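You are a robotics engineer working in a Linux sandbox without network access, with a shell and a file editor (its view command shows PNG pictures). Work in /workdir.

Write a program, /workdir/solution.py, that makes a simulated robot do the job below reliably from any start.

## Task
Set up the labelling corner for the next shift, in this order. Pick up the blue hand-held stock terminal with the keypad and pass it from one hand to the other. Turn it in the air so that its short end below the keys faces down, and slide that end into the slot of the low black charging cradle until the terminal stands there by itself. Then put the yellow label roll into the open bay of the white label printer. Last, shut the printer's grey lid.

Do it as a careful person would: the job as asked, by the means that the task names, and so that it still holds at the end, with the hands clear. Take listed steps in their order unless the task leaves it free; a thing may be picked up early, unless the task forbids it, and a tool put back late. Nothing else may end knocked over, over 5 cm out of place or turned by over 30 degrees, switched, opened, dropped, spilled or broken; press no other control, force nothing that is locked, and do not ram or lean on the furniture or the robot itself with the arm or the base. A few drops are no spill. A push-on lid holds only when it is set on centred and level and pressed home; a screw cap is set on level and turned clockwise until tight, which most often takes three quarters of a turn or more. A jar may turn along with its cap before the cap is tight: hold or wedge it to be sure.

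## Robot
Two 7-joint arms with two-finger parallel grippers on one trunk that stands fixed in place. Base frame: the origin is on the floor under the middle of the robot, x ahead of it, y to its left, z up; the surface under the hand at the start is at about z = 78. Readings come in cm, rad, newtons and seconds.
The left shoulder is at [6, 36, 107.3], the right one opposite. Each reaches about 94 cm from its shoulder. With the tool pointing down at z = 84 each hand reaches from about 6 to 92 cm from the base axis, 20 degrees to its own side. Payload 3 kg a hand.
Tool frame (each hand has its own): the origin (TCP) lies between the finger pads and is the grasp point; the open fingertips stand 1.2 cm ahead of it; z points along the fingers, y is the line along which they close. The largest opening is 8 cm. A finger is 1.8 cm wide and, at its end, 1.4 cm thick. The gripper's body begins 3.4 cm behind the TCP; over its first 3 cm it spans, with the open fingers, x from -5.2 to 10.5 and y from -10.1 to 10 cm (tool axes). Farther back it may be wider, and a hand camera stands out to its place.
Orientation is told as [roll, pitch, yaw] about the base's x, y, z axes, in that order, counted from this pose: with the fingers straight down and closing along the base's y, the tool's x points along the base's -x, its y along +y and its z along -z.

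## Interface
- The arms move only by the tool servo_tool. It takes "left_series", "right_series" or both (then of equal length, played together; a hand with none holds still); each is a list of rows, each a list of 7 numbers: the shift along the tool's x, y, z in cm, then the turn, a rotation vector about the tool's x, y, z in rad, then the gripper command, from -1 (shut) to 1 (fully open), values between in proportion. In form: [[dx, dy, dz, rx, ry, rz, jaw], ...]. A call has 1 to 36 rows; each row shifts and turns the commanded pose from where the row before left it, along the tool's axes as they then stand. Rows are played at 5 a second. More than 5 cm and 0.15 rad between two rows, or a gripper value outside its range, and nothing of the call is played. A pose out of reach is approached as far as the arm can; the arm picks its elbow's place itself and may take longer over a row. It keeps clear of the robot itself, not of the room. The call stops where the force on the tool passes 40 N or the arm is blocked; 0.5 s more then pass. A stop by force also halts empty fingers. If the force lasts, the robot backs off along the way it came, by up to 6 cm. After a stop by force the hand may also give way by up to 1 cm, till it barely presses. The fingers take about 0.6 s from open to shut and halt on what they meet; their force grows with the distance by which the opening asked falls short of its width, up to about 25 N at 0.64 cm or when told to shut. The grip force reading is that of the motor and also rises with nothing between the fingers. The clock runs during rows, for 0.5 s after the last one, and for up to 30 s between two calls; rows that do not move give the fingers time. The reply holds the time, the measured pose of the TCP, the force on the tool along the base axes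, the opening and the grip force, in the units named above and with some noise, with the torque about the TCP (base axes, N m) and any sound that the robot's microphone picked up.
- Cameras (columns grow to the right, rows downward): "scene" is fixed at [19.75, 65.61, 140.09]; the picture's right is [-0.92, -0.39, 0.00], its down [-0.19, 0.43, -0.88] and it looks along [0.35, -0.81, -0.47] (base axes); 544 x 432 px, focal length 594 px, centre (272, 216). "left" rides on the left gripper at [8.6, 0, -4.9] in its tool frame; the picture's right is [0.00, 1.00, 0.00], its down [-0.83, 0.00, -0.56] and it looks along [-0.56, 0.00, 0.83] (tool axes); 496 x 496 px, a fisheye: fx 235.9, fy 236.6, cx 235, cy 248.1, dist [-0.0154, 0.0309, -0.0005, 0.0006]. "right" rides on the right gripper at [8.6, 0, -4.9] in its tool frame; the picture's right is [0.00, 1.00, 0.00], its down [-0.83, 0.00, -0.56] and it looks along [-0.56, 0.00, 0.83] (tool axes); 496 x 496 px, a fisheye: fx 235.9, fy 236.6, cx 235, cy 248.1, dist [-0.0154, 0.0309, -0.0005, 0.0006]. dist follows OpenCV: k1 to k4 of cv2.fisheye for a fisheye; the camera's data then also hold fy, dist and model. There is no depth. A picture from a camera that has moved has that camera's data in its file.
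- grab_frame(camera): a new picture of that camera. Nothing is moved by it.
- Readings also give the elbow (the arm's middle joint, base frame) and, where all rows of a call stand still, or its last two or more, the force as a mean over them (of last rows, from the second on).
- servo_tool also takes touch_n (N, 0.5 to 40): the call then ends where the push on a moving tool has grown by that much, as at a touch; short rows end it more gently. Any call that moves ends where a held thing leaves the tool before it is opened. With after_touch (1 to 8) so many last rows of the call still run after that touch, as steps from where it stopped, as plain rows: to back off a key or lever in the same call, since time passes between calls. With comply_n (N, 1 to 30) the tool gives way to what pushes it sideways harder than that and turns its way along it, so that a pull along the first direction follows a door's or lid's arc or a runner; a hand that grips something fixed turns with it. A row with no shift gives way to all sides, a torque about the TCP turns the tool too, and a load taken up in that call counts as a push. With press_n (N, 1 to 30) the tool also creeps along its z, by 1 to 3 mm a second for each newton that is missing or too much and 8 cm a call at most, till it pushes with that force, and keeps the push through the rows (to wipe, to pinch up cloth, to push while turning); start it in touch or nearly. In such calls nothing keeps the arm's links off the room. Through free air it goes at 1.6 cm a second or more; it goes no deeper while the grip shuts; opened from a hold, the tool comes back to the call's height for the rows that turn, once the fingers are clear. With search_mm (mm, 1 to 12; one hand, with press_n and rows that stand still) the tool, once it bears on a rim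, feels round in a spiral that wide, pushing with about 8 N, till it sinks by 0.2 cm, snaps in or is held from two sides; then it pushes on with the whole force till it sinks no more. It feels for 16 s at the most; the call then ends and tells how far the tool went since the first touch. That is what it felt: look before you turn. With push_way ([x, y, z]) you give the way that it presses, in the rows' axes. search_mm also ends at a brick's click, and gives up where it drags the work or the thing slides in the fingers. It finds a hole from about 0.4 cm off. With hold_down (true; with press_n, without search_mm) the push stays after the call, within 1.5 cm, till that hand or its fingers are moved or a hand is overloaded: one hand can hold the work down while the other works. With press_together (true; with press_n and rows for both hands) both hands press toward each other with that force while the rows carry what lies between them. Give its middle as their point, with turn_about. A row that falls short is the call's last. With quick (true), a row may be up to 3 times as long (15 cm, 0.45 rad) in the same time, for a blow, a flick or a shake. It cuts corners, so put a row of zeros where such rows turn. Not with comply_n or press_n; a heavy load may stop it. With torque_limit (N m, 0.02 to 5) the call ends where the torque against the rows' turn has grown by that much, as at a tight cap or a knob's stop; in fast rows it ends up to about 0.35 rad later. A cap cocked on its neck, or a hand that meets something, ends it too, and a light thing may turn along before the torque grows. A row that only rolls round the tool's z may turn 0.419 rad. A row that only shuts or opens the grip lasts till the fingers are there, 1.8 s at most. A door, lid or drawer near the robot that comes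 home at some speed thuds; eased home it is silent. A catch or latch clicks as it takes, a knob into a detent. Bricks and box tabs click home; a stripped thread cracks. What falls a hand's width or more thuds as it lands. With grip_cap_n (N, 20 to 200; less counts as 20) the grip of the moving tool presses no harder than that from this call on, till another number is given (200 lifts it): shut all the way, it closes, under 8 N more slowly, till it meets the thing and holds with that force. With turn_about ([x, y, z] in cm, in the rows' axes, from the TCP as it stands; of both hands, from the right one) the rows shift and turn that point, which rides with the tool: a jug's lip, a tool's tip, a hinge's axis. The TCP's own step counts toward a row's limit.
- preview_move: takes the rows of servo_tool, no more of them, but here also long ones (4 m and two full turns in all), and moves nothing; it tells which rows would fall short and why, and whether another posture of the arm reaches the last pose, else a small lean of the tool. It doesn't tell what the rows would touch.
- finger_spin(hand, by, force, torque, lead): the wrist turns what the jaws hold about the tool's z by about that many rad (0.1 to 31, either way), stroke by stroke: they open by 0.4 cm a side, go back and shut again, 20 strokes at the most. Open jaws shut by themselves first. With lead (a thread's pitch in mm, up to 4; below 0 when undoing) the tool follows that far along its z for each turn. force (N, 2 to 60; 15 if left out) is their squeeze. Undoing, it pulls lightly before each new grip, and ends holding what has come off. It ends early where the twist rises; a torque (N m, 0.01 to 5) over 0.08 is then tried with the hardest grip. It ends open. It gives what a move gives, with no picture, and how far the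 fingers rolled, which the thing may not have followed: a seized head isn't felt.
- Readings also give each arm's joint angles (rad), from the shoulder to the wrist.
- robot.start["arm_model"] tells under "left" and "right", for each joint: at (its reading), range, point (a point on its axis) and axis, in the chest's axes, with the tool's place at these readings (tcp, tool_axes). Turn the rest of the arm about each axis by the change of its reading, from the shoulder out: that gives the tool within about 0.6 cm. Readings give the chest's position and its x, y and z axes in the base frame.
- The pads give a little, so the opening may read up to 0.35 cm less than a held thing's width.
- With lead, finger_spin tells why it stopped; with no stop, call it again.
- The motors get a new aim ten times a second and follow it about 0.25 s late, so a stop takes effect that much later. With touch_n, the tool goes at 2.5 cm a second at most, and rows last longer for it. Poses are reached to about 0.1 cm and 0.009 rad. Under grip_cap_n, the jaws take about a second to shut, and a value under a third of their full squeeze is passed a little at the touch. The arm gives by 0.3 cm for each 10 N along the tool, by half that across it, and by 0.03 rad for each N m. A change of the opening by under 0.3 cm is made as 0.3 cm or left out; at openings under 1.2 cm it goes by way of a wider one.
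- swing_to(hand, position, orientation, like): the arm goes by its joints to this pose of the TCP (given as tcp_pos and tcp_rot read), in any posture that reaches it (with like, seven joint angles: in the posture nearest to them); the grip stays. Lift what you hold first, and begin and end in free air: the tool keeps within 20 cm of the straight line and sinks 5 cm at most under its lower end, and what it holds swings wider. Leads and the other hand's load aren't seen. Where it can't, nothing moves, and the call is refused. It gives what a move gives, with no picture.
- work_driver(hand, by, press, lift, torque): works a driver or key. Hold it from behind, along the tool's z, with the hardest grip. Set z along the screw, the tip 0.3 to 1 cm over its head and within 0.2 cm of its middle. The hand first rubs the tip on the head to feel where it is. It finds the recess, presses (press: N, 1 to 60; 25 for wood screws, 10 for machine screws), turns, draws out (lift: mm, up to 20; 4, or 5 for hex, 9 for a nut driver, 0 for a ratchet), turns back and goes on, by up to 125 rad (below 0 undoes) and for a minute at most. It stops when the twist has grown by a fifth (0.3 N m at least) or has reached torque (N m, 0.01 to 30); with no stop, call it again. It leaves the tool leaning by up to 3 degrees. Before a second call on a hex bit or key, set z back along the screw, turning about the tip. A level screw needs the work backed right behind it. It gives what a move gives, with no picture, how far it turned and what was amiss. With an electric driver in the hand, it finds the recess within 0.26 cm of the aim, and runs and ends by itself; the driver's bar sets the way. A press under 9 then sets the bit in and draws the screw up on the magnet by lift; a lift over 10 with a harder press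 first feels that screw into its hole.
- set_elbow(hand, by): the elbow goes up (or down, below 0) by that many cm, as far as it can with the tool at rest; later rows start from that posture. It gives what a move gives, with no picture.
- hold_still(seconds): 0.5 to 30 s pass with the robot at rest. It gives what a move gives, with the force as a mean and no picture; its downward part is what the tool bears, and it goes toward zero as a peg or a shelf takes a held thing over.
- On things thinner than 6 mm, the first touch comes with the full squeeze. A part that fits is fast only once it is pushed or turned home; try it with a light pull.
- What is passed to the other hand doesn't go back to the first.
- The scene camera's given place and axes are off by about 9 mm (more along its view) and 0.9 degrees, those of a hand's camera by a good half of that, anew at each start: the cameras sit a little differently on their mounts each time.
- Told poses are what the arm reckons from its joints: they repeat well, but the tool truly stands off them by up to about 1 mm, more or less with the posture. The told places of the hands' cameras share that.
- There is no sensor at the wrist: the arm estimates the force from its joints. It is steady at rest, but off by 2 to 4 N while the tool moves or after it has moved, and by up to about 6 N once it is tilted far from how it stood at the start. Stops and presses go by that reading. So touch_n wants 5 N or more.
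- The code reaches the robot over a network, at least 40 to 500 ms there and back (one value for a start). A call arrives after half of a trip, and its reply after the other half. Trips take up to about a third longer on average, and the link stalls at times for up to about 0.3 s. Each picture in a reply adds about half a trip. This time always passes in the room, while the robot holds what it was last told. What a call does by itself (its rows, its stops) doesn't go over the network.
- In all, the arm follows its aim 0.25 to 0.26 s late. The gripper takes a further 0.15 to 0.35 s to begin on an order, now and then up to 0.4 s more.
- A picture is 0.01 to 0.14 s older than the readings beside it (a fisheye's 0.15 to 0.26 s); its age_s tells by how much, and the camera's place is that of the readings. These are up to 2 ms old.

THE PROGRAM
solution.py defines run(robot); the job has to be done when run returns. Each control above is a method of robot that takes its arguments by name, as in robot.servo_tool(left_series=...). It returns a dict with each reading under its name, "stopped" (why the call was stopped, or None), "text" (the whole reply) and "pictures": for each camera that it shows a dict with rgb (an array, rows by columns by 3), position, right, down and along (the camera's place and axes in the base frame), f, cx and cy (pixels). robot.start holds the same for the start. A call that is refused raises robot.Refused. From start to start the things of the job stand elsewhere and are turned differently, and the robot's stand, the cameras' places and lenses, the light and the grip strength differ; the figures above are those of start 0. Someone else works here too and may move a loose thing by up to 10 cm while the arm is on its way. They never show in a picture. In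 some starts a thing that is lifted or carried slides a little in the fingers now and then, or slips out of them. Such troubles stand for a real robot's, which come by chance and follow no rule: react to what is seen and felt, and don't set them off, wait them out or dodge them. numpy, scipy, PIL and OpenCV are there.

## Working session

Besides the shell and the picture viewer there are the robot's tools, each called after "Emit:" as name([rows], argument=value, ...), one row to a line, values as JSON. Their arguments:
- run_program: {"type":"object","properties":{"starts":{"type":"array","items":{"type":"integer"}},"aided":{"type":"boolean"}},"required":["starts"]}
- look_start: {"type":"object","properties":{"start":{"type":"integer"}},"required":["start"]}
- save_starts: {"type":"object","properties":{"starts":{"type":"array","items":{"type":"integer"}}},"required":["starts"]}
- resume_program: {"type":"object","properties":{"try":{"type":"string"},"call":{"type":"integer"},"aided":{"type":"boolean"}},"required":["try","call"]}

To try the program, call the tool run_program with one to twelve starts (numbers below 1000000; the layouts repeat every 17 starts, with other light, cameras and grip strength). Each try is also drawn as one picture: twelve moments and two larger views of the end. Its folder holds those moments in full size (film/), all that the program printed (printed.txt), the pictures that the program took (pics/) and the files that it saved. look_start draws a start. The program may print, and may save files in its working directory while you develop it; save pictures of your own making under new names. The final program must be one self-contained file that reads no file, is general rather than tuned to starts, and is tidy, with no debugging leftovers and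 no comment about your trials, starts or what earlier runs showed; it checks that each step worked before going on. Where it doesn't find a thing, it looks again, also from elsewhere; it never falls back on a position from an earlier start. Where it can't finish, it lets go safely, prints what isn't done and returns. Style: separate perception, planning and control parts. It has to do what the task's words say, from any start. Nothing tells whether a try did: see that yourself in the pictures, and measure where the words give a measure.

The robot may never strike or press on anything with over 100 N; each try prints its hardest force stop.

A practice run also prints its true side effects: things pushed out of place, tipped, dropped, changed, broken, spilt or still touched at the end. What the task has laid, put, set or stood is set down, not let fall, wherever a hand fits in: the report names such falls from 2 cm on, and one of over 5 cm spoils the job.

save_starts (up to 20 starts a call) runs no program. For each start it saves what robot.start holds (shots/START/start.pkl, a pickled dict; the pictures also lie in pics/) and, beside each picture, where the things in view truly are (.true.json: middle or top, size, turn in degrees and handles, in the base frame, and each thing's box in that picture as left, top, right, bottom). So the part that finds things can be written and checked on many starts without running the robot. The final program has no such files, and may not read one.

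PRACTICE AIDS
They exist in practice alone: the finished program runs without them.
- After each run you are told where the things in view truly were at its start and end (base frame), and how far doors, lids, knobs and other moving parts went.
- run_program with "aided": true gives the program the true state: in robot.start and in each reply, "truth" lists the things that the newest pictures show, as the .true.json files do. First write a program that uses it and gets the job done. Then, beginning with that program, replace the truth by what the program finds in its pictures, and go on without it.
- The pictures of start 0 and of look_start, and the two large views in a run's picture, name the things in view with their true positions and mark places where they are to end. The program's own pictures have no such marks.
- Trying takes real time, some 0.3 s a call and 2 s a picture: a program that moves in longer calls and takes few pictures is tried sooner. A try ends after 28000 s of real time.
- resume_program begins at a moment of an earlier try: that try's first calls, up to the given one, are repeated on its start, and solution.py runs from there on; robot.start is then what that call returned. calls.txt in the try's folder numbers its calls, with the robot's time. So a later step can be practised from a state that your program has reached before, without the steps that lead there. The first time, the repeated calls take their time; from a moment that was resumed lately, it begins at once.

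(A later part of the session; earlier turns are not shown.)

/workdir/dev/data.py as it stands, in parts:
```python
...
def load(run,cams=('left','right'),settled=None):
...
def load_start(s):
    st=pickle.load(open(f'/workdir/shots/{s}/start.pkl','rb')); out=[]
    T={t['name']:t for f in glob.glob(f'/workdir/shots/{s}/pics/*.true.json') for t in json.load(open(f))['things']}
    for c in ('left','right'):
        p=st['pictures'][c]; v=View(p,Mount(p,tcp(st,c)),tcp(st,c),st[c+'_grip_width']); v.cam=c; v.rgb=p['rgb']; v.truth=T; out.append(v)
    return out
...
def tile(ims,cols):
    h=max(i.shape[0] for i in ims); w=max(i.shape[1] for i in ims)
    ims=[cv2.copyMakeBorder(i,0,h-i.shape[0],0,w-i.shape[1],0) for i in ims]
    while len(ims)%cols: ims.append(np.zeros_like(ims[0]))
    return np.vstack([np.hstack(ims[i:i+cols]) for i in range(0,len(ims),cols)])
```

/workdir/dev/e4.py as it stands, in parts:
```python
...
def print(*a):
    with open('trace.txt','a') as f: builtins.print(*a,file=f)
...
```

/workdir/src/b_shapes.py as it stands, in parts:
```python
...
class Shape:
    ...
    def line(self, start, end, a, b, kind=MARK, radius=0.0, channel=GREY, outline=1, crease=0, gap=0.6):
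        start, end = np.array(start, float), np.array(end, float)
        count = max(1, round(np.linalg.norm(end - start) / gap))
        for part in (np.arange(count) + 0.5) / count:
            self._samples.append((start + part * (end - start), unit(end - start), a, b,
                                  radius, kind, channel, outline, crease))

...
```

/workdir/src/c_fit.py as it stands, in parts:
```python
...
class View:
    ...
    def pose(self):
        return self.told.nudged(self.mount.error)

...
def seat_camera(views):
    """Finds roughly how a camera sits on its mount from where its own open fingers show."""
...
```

View /tmp/m.png

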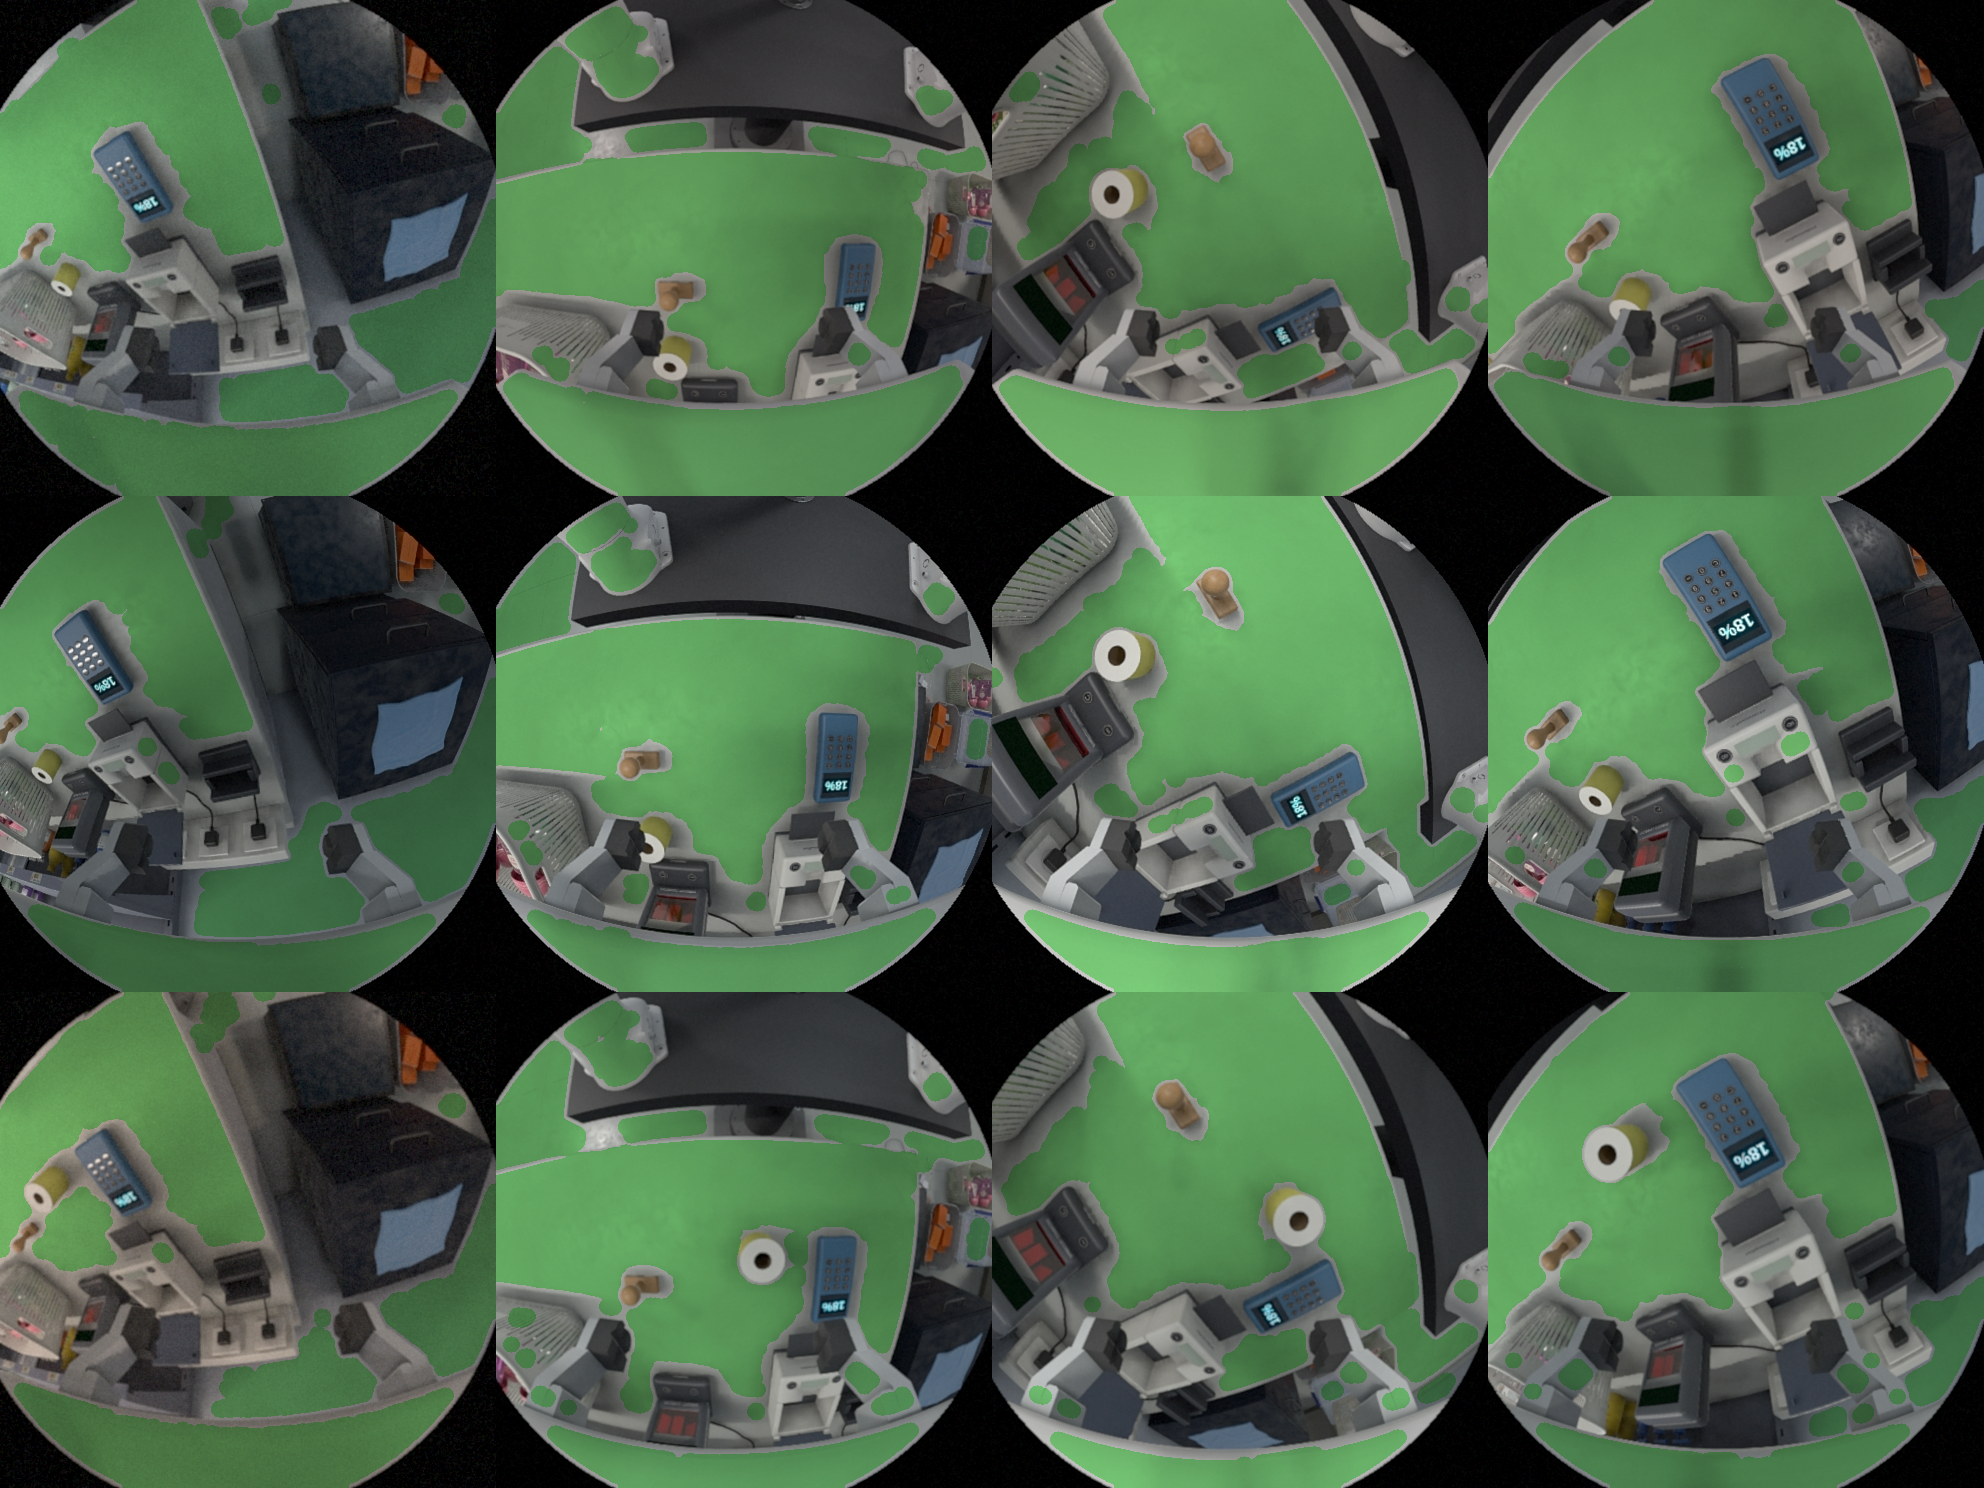

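```bash
cd /workdir && cat > /tmp/t7.py <<'E'
exec(open('/workdir/dev/data.py').read())
DEBUG=False
def bare_mask(v):
    grey=v.channels[...,GREY]; lg=np.log(grey+0.15)
    detail=np.abs(cv2.GaussianBlur(lg,(0,0),1.2)-cv2.GaussianBlur(lg,(0,0),2.6))
    c=cv2.GaussianBlur(v.channels,(0,0),1.2)
    plain=(detail<0.016)&(c[...,GREY]>0.33)&(np.abs(c[...,BLUE])<0.16*(c[...,GREY]+0.1))
    m=cv2.morphologyEx(plain.astype(np.uint8),cv2.MORPH_OPEN,cv2.getStructuringElement(cv2.MORPH_ELLIPSE,(13,13)))
    lab,n=ndimage.label(m); big=np.bincount(lab.ravel())>2000; big[0]=False
    return cv2.dilate(big[lab].astype(np.float32),np.ones((5,5),np.uint8))
ims=[];maps=[]
GX,GY,GZ=np.arange(10,96.),np.arange(-55,40.),np.arange(0,24.)
for run in [f'005_start{s}' for s in (13,14,7)]:
    V=load(run)[:8]
    for c in HANDS: seat_camera([v for v in V if v.cam==c])
    pts=np.stack(np.meshgrid(GX,GY,GZ+78,indexing='ij'),-1)
    free=np.zeros(pts.shape[:3],bool)
    for i,v in enumerate(V):
        m=bare_mask(v)
        val,ok=v.at(pts.reshape(len(GX),-1,3),m); free|=((val>0.5)&ok).reshape(free.shape)
        if i in (5,6) and run[-2:]=='13':
            im=np.clip(255*(v.rgb[...,::-1]/255.)**(1/1.4),0,255).astype(np.uint8); im[m>0]=im[m>0]*[0.6,1,0.6]; ims.append(im)
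    H=np.cumprod(~free,2).sum(2)
    occ=~free&(GZ<ndimage.grey_dilation(H,size=7)[...,None])
    H2=(occ*(GZ+1)).max(2)
    for h in (H,H2):
        im=cv2.applyColorMap((h[::-1,::-1]*10).astype(np.uint8),cv2.COLORMAP_TURBO); im=cv2.resize(im,None,fx=5,fy=5,interpolation=cv2.INTER_NEAREST)
        for x in range(20,96,10): cv2.putText(im,str(x),(0,int((95.5-x)*5)),0,0.4,(255,255,255))
        for y in range(-50,40,10): cv2.putText(im,'|'+str(y),(int((39.5-y)*5),425),0,0.4,(255,255,255))
        maps.append(im)
cv2.imwrite('/tmp/m.png',tile(ims[:1]+maps[0::2]+ims[1:]+maps[1::2],4))
E
python /tmp/t7.py
```

```text
(no output)
```

View /tmp/m.png

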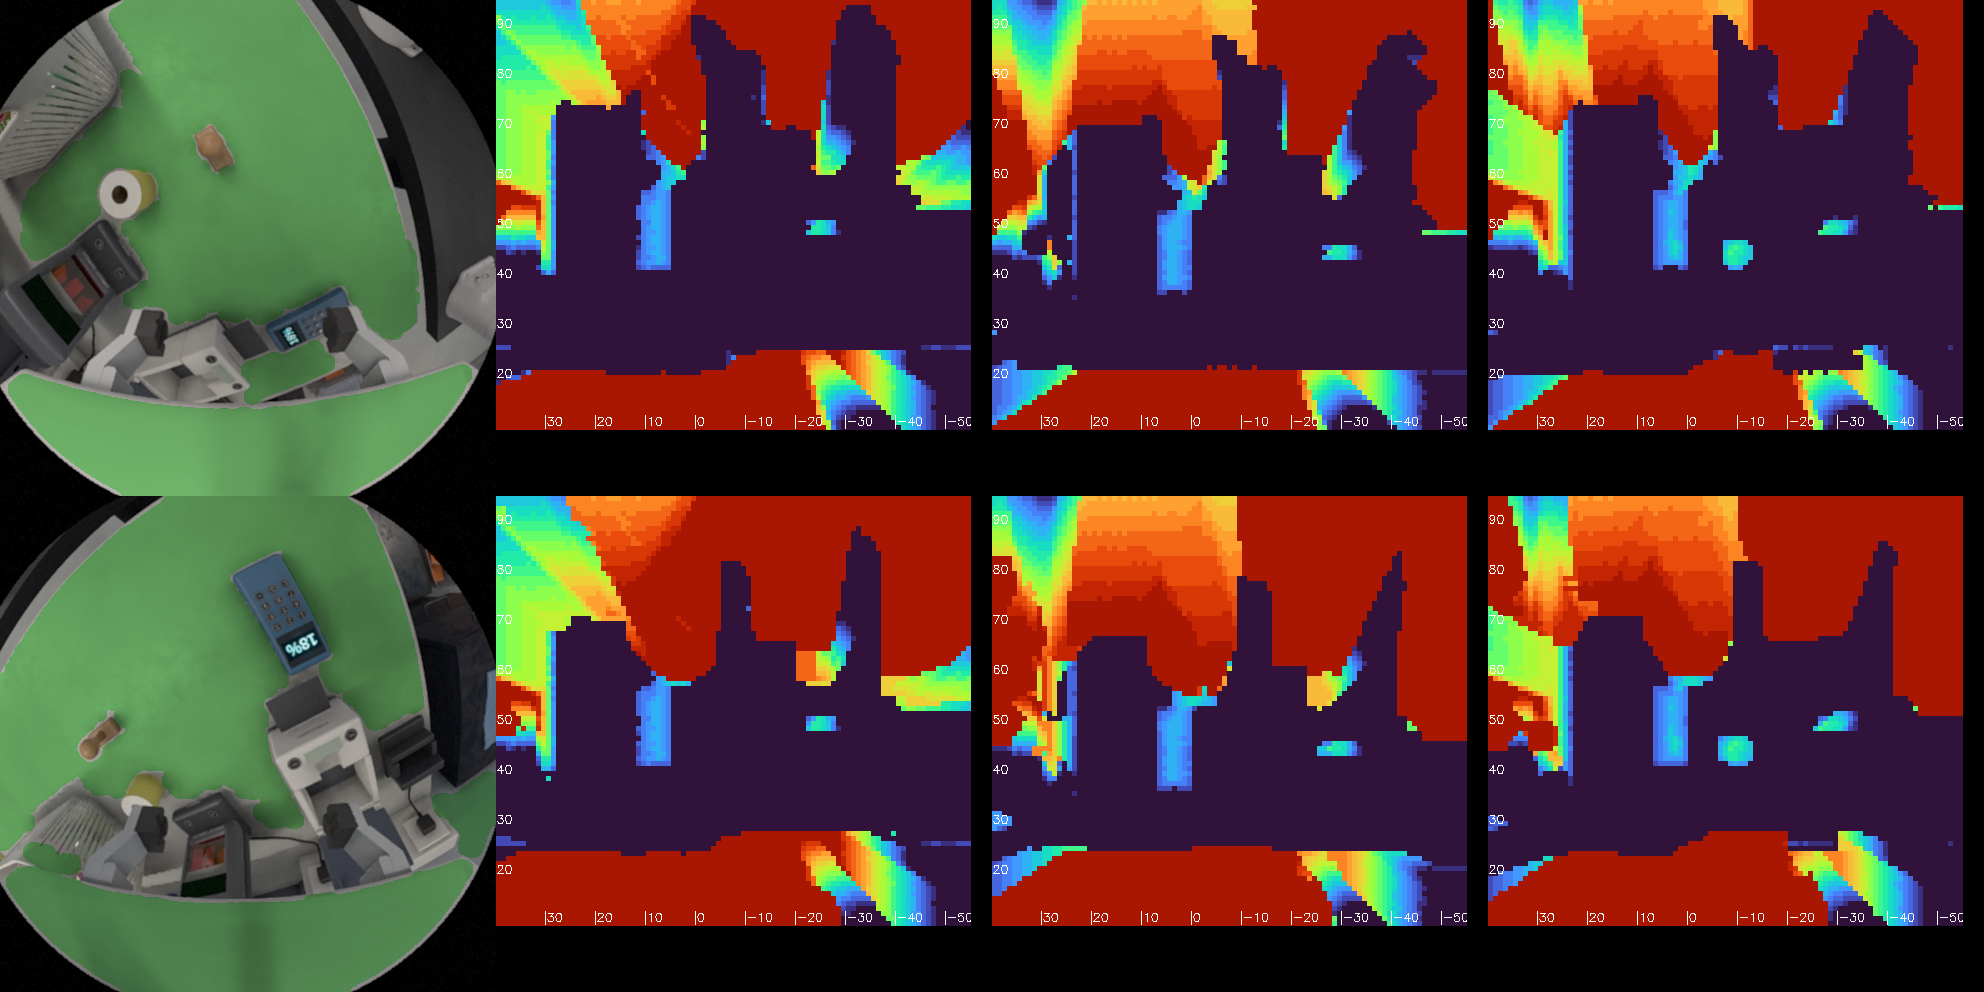

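```bash
cd /workdir && cat > /tmp/t8.py <<'E'
exec(open('/workdir/dev/data.py').read())
ims=[]
V=[load_start(13)[1]]+load('005_start13')[4:8]
seat_camera(V[:1]); seat_camera(V[1:])
xs=np.arange(90,45,-0.1); ys=np.arange(-10,-55,-0.1)
for h in (94,96,98):
  for v in (V[0],V[2],V[3]):
    p=np.stack(np.broadcast_arrays(xs[:,None],ys[None],float(h)),-1)
    im,ok=v.at(p,v.rgb[...,::-1].copy()); im=np.clip(255*(im/255.)**(1/1.4),0,255).astype(np.uint8); im[~ok]=0
    for x in range(50,90,5): cv2.line(im,(0,(90-x)*10),(450,(90-x)*10),(0,255,255),1); cv2.putText(im,str(x),(0,(90-x)*10),0,0.4,(0,0,255))
    for y in range(-15,-55,-5): cv2.line(im,((-10-y)*10,0),((-10-y)*10,450),(0,255,255),1); cv2.putText(im,str(y),((-10-y)*10,445),0,0.4,(0,0,255))
    ims.append(im)
print([v.pose.p for v in V])
cv2.imwrite('/tmp/m.png',tile(ims,3))
E
python /tmp/t8.py
```

```text
[array([ 57.06, -20.24, 118.29]), array([ 36.3 , -15.68, 117.39]), array([ 49.04, -21.51, 112.31]), array([ 47.42,   1.73, 110.81]), array([ 35.9 , -18.16, 107.26])]
```

View /tmp/m.png

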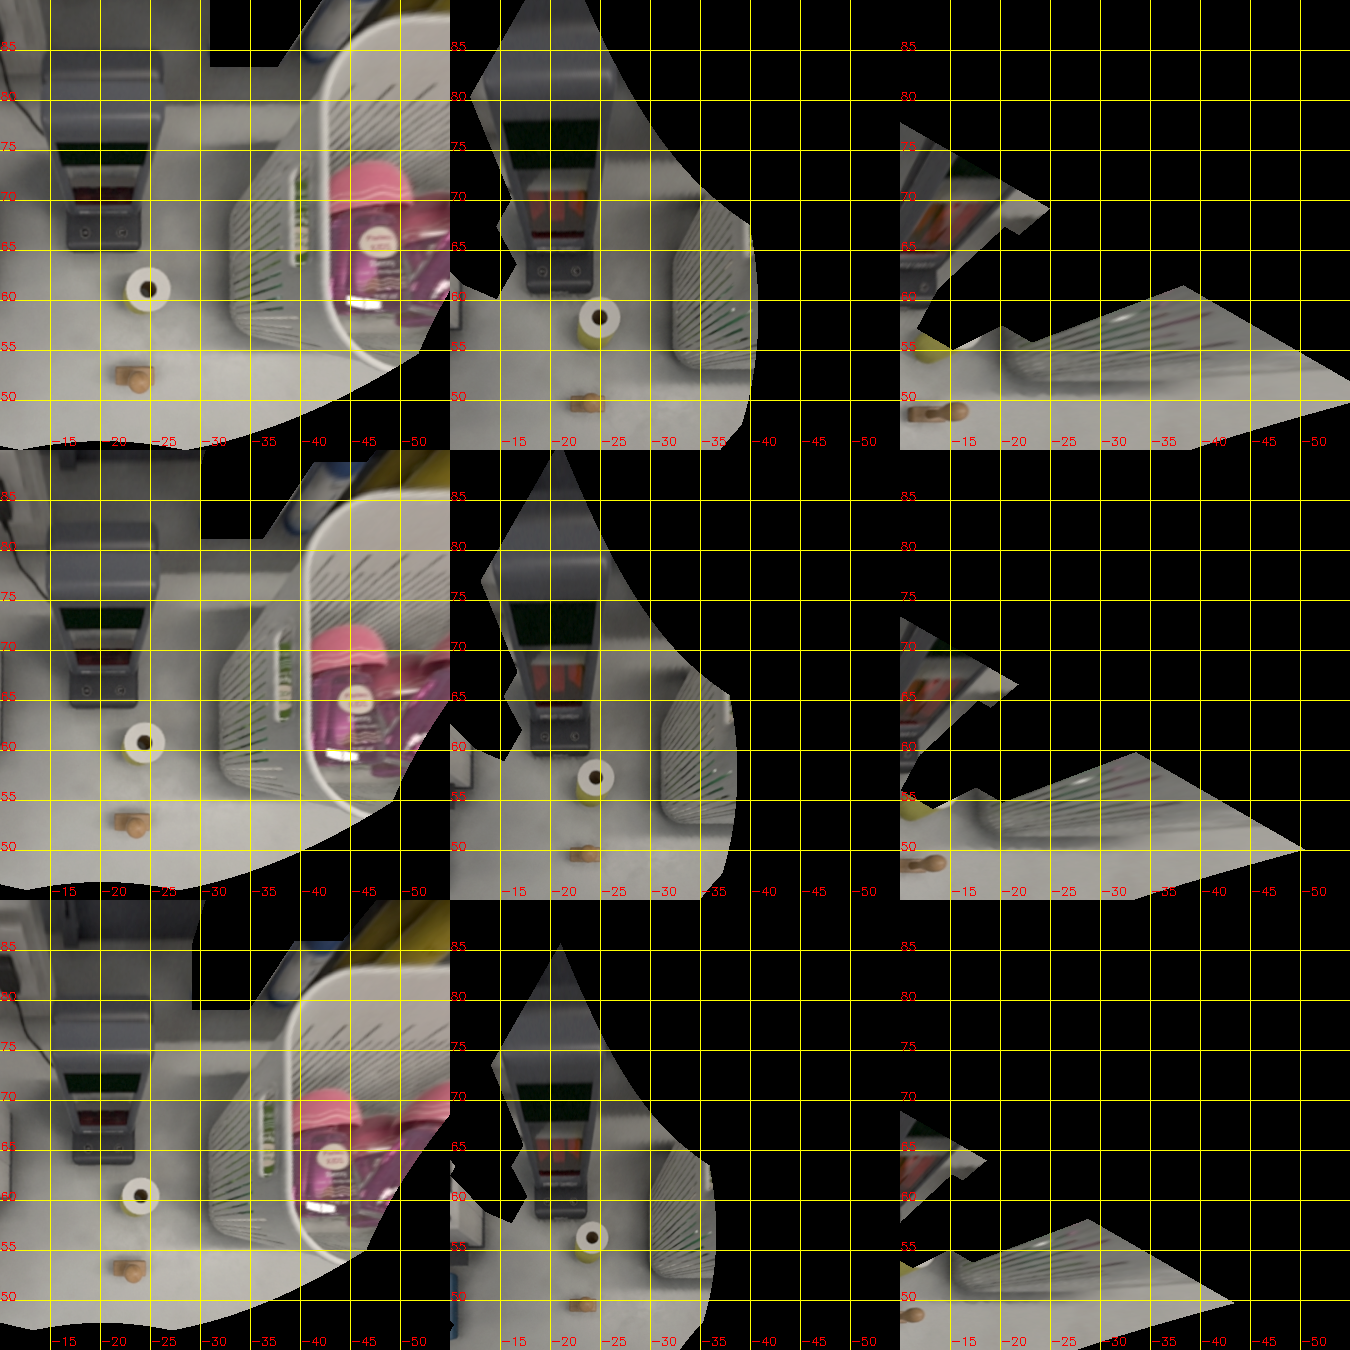

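```bash
cd /workdir && df -h . | tail -1; python - <<'E'
import pickle
st=pickle.load(open('shots/0/start.pkl','rb'))
print([k for k in st])
for s in ('left','right'):
    m=st['arm_model'][s]
    print(s,{k:v for k,v in m.items() if k!='joints'} if isinstance(m,dict) else m)
    if isinstance(m,dict) and 'joints' in m: print(m['joints'])
E
cat runs/005_start13/trace.txt | tail -12 | cut -c1-700; grep -n "left go\|right go" runs/005_start7/trace.txt | cut -c1-200 | sed -n '14,24p'
```

```text
/dev/vda        252G  1.7G   80G   3% /
['stopped', 'text', 't', 'left_tcp_pos', 'left_tcp_rot', 'left_force', 'left_ft_torque', 'left_grip_width', 'left_grasp_force', 'left_joint angles', 'left_elbow', 'right_tcp_pos', 'right_tcp_rot', 'right_force', 'right_ft_torque', 'right_grip_width', 'right_grasp_force', 'right_joint angles', 'right_elbow', 'chest position', 'chest axes', 'pictures', 'arm_model']
left {'at': [0.13352, -0.09146, 0.09198, 1.90782, 0.00908, 1.3261, 0.22253], 'range': [[-2.86234, 2.86234], [-1.72788, 1.72788], [-2.86234, 2.86234], [0.10472, 3.03687], [-2.86234, 2.86234], [-0.57596, 3.12414], [-3.64774, 2.07694]], 'point': [[6.0, 36.0, 0.0], [6.0, 36.0, 0.0], [3.14, 36.38, 31.47], [11.15, 34.54, 32.22], [49.41, 25.79, 30.87], [49.41, 25.79, 30.87], [57.98, 23.84, 20.16]], 'axis': [[0.0, 0.0, -1.0], [0.1332, 0.9911, 0.0], [0.0905, -0.0122, -0.9958], [0.2232, 0.9747, 0.0084], [-0.9459, 0.2145, 0.2435], [0.2211, 0.9753, -0.0004], [0.0013, 0.0001, 1.0]], 'slides': [False, False, False, False, False, False, False], 'tcp': [57.97, 23.84, 10.16], 'tool_axes': [[-1.0, 0.0004, 0.0013], [0.0004, 1.0, -0.0001], [-0.0013, -0.0001, -1.0]]}
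right {'at': [0.10071, -0.429, 0.11694, 2.16438, 0.04957, 1.40394, 0.19897], 'range': [[-2.86234, 2.86234], [-1.72788, 1.72788], [-2.86234, 2.86234], [0.10472, 3.03687], [-2.86234, 2.86234], [-0.57596, 3.12414], [-3.64774, 2.07694]], 'point': [[6.0, -36.0, 0.0], [6.0, -36.0, 0.0], [-7.08, -37.32, 28.74], [0.24, -35.62, 32.14], [38.62, -27.46, 33.89], [38.62, -27.46, 33.89], [47.24, -25.72, 23.19]], 'axis': [[0.0, 0.0, 1.0], [-0.1006, 0.9949, 0.0], [-0.4139, -0.0418, 0.9094], [-0.2054, 0.9775, -0.0485], [0.9666, 0.1949, -0.1662], [-0.1976, 0.9803, 0.0003], [-0.0002, 0.0003, -1.0]], 'slides': [False, False, False, False, False, False, False], 'tcp': [47.24, -25.72, 13.19], 'tool_axes': [[-1.0, 0.0001, 0.0002], [0.0001, 1.0, 0.0003], [-0.0002, 0.0003, -1.0]]}
right_tcp_rot: [0.002, 0.14, 0.004]
right_force: [-1.5, 0.7, -0.8]
right_ft_torque: [-0.17, -0.05, 0.07]
right_grip_width: 2.66
right_grasp_force: 0.1
right_joint angles: [0.611, 0.541, 0.175, 1.876, 0.01, 0.831, 0.756]
right_elbow: [24.2, -21.5, 130.2]
right joints allow a turn about the tool's z of: [1.92, -4.887]
chest position: [-0.0, -0.01, 107.3]
chest axes: [[1.0, 0.0, -0.0001], [0.0, 1.0, 0.0], [0.0001, 0.0, 1.0]]
stopped in row 4 (right hand): the held thing left the tool; the commanded pose is now the measured one
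[([49.8, 8.0, 79.2], -90.0, 90), ([63.0, -26.3, 81.1], 20.0, 0)]
19:right go [42.  0. 96.] err [ 0.02 -0.03 -0.04] rot [-0.     0.005 -0.005] None F [0.9, -1.3, -2.2] w 7.01 q [0.36, -0.005, 0.403, 2.433, 0.284, 0.588, -1.03] t 40.8
21:left go [42.   12.82 99.95] err [-0.09  0.07 -0.1 ] rot [ 0.004 -0.002  0.   ] None F [-3.5, -1.5, 2.2] w 4.8 q [0.374, -0.197, -0.171, 2.714, 1.501, 1.141, -0.902] t 43.8
23:left go [42.    5.53 97.3 ] err [-0.04 -0.05  0.02] rot [-0.     0.005 -0.002] None F [-5.1, -1.9, 2.1] w 4.8 q [0.475, -0.058, -0.063, 2.635, 1.721, 1.059, -0.97] t 48.1
26:right go [ 42.02  -2.77 103.48] err [-0.08 -0.    0.01] rot [ 0.004 -0.002  0.003] None F [-0.1, -0.7, -0.9] w 7.99 q [0.344, -0.201, 0.358, 2.419, 0.328, 0.803, -1.084] t 54.3
28:right go [ 42 -22 108] err [-0.09  0.03  0.1 ] rot [-0.004 -0.004 -0.005] None F [-0.5, 0.1, -0.2] w 7.99 q [0.08, -0.529, 0.269, 2.55, 0.145, 1.107, -0.531] t 57.0
29:left go [ 52  15 100] err [ 0.05 -0.04  0.02] rot [-0.011 -0.002 -0.002] None F [0.7, 0.4, -1.0] w 2.4 q [0.447, -0.038, -0.021, 2.311, 0.01, 0.862, -1.152] t 60.8
31:left go [74.  15.  98.8] err [0.04 0.07 0.11] rot [ 0.002 -0.003  0.006] None F [0.4, -0.2, -2.0] w 2.4 q [0.337, 0.581, -0.049, 1.449, 0.026, 1.11, -1.281] t 63.6
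33:left go [80.04 14.97 98.86] err [-0.09 -0.03  0.07] rot [ 0.002 -0.003 -0.005] None F [-0.8, 0.0, -1.9] w 2.4 q [0.302, 0.831, -0.04, 1.026, 0.028, 1.283, -1.309] t 65.4
34:left go [80.04 14.97 91.86] err [ 0.03 -0.05  0.93] rot [ 0.004 -0.    -0.   ] stopped in row 15 (left hand): the force on the tool changed by as much as was asked; the commanded pose now lies on t
37:left go [80.  15.  99.8] err [0.07 0.   0.01] rot [-0.002  0.003 -0.   ] None F [-0.1, -0.1, -1.4] w 5.21 q [0.29, 0.838, -0.026, 0.99, 0.021, 1.318, -1.302] t 73.7
38:left go [ 50  30 110] err [-0.12  0.01 -0.12] rot [-0.001 -0.008  0.004] None F [-0.7, 1.1, -1.3] w 5.21 q [0.264, -0.346, -0.119, 2.365, -0.045, 1.114, -0.347] t 76.8
```

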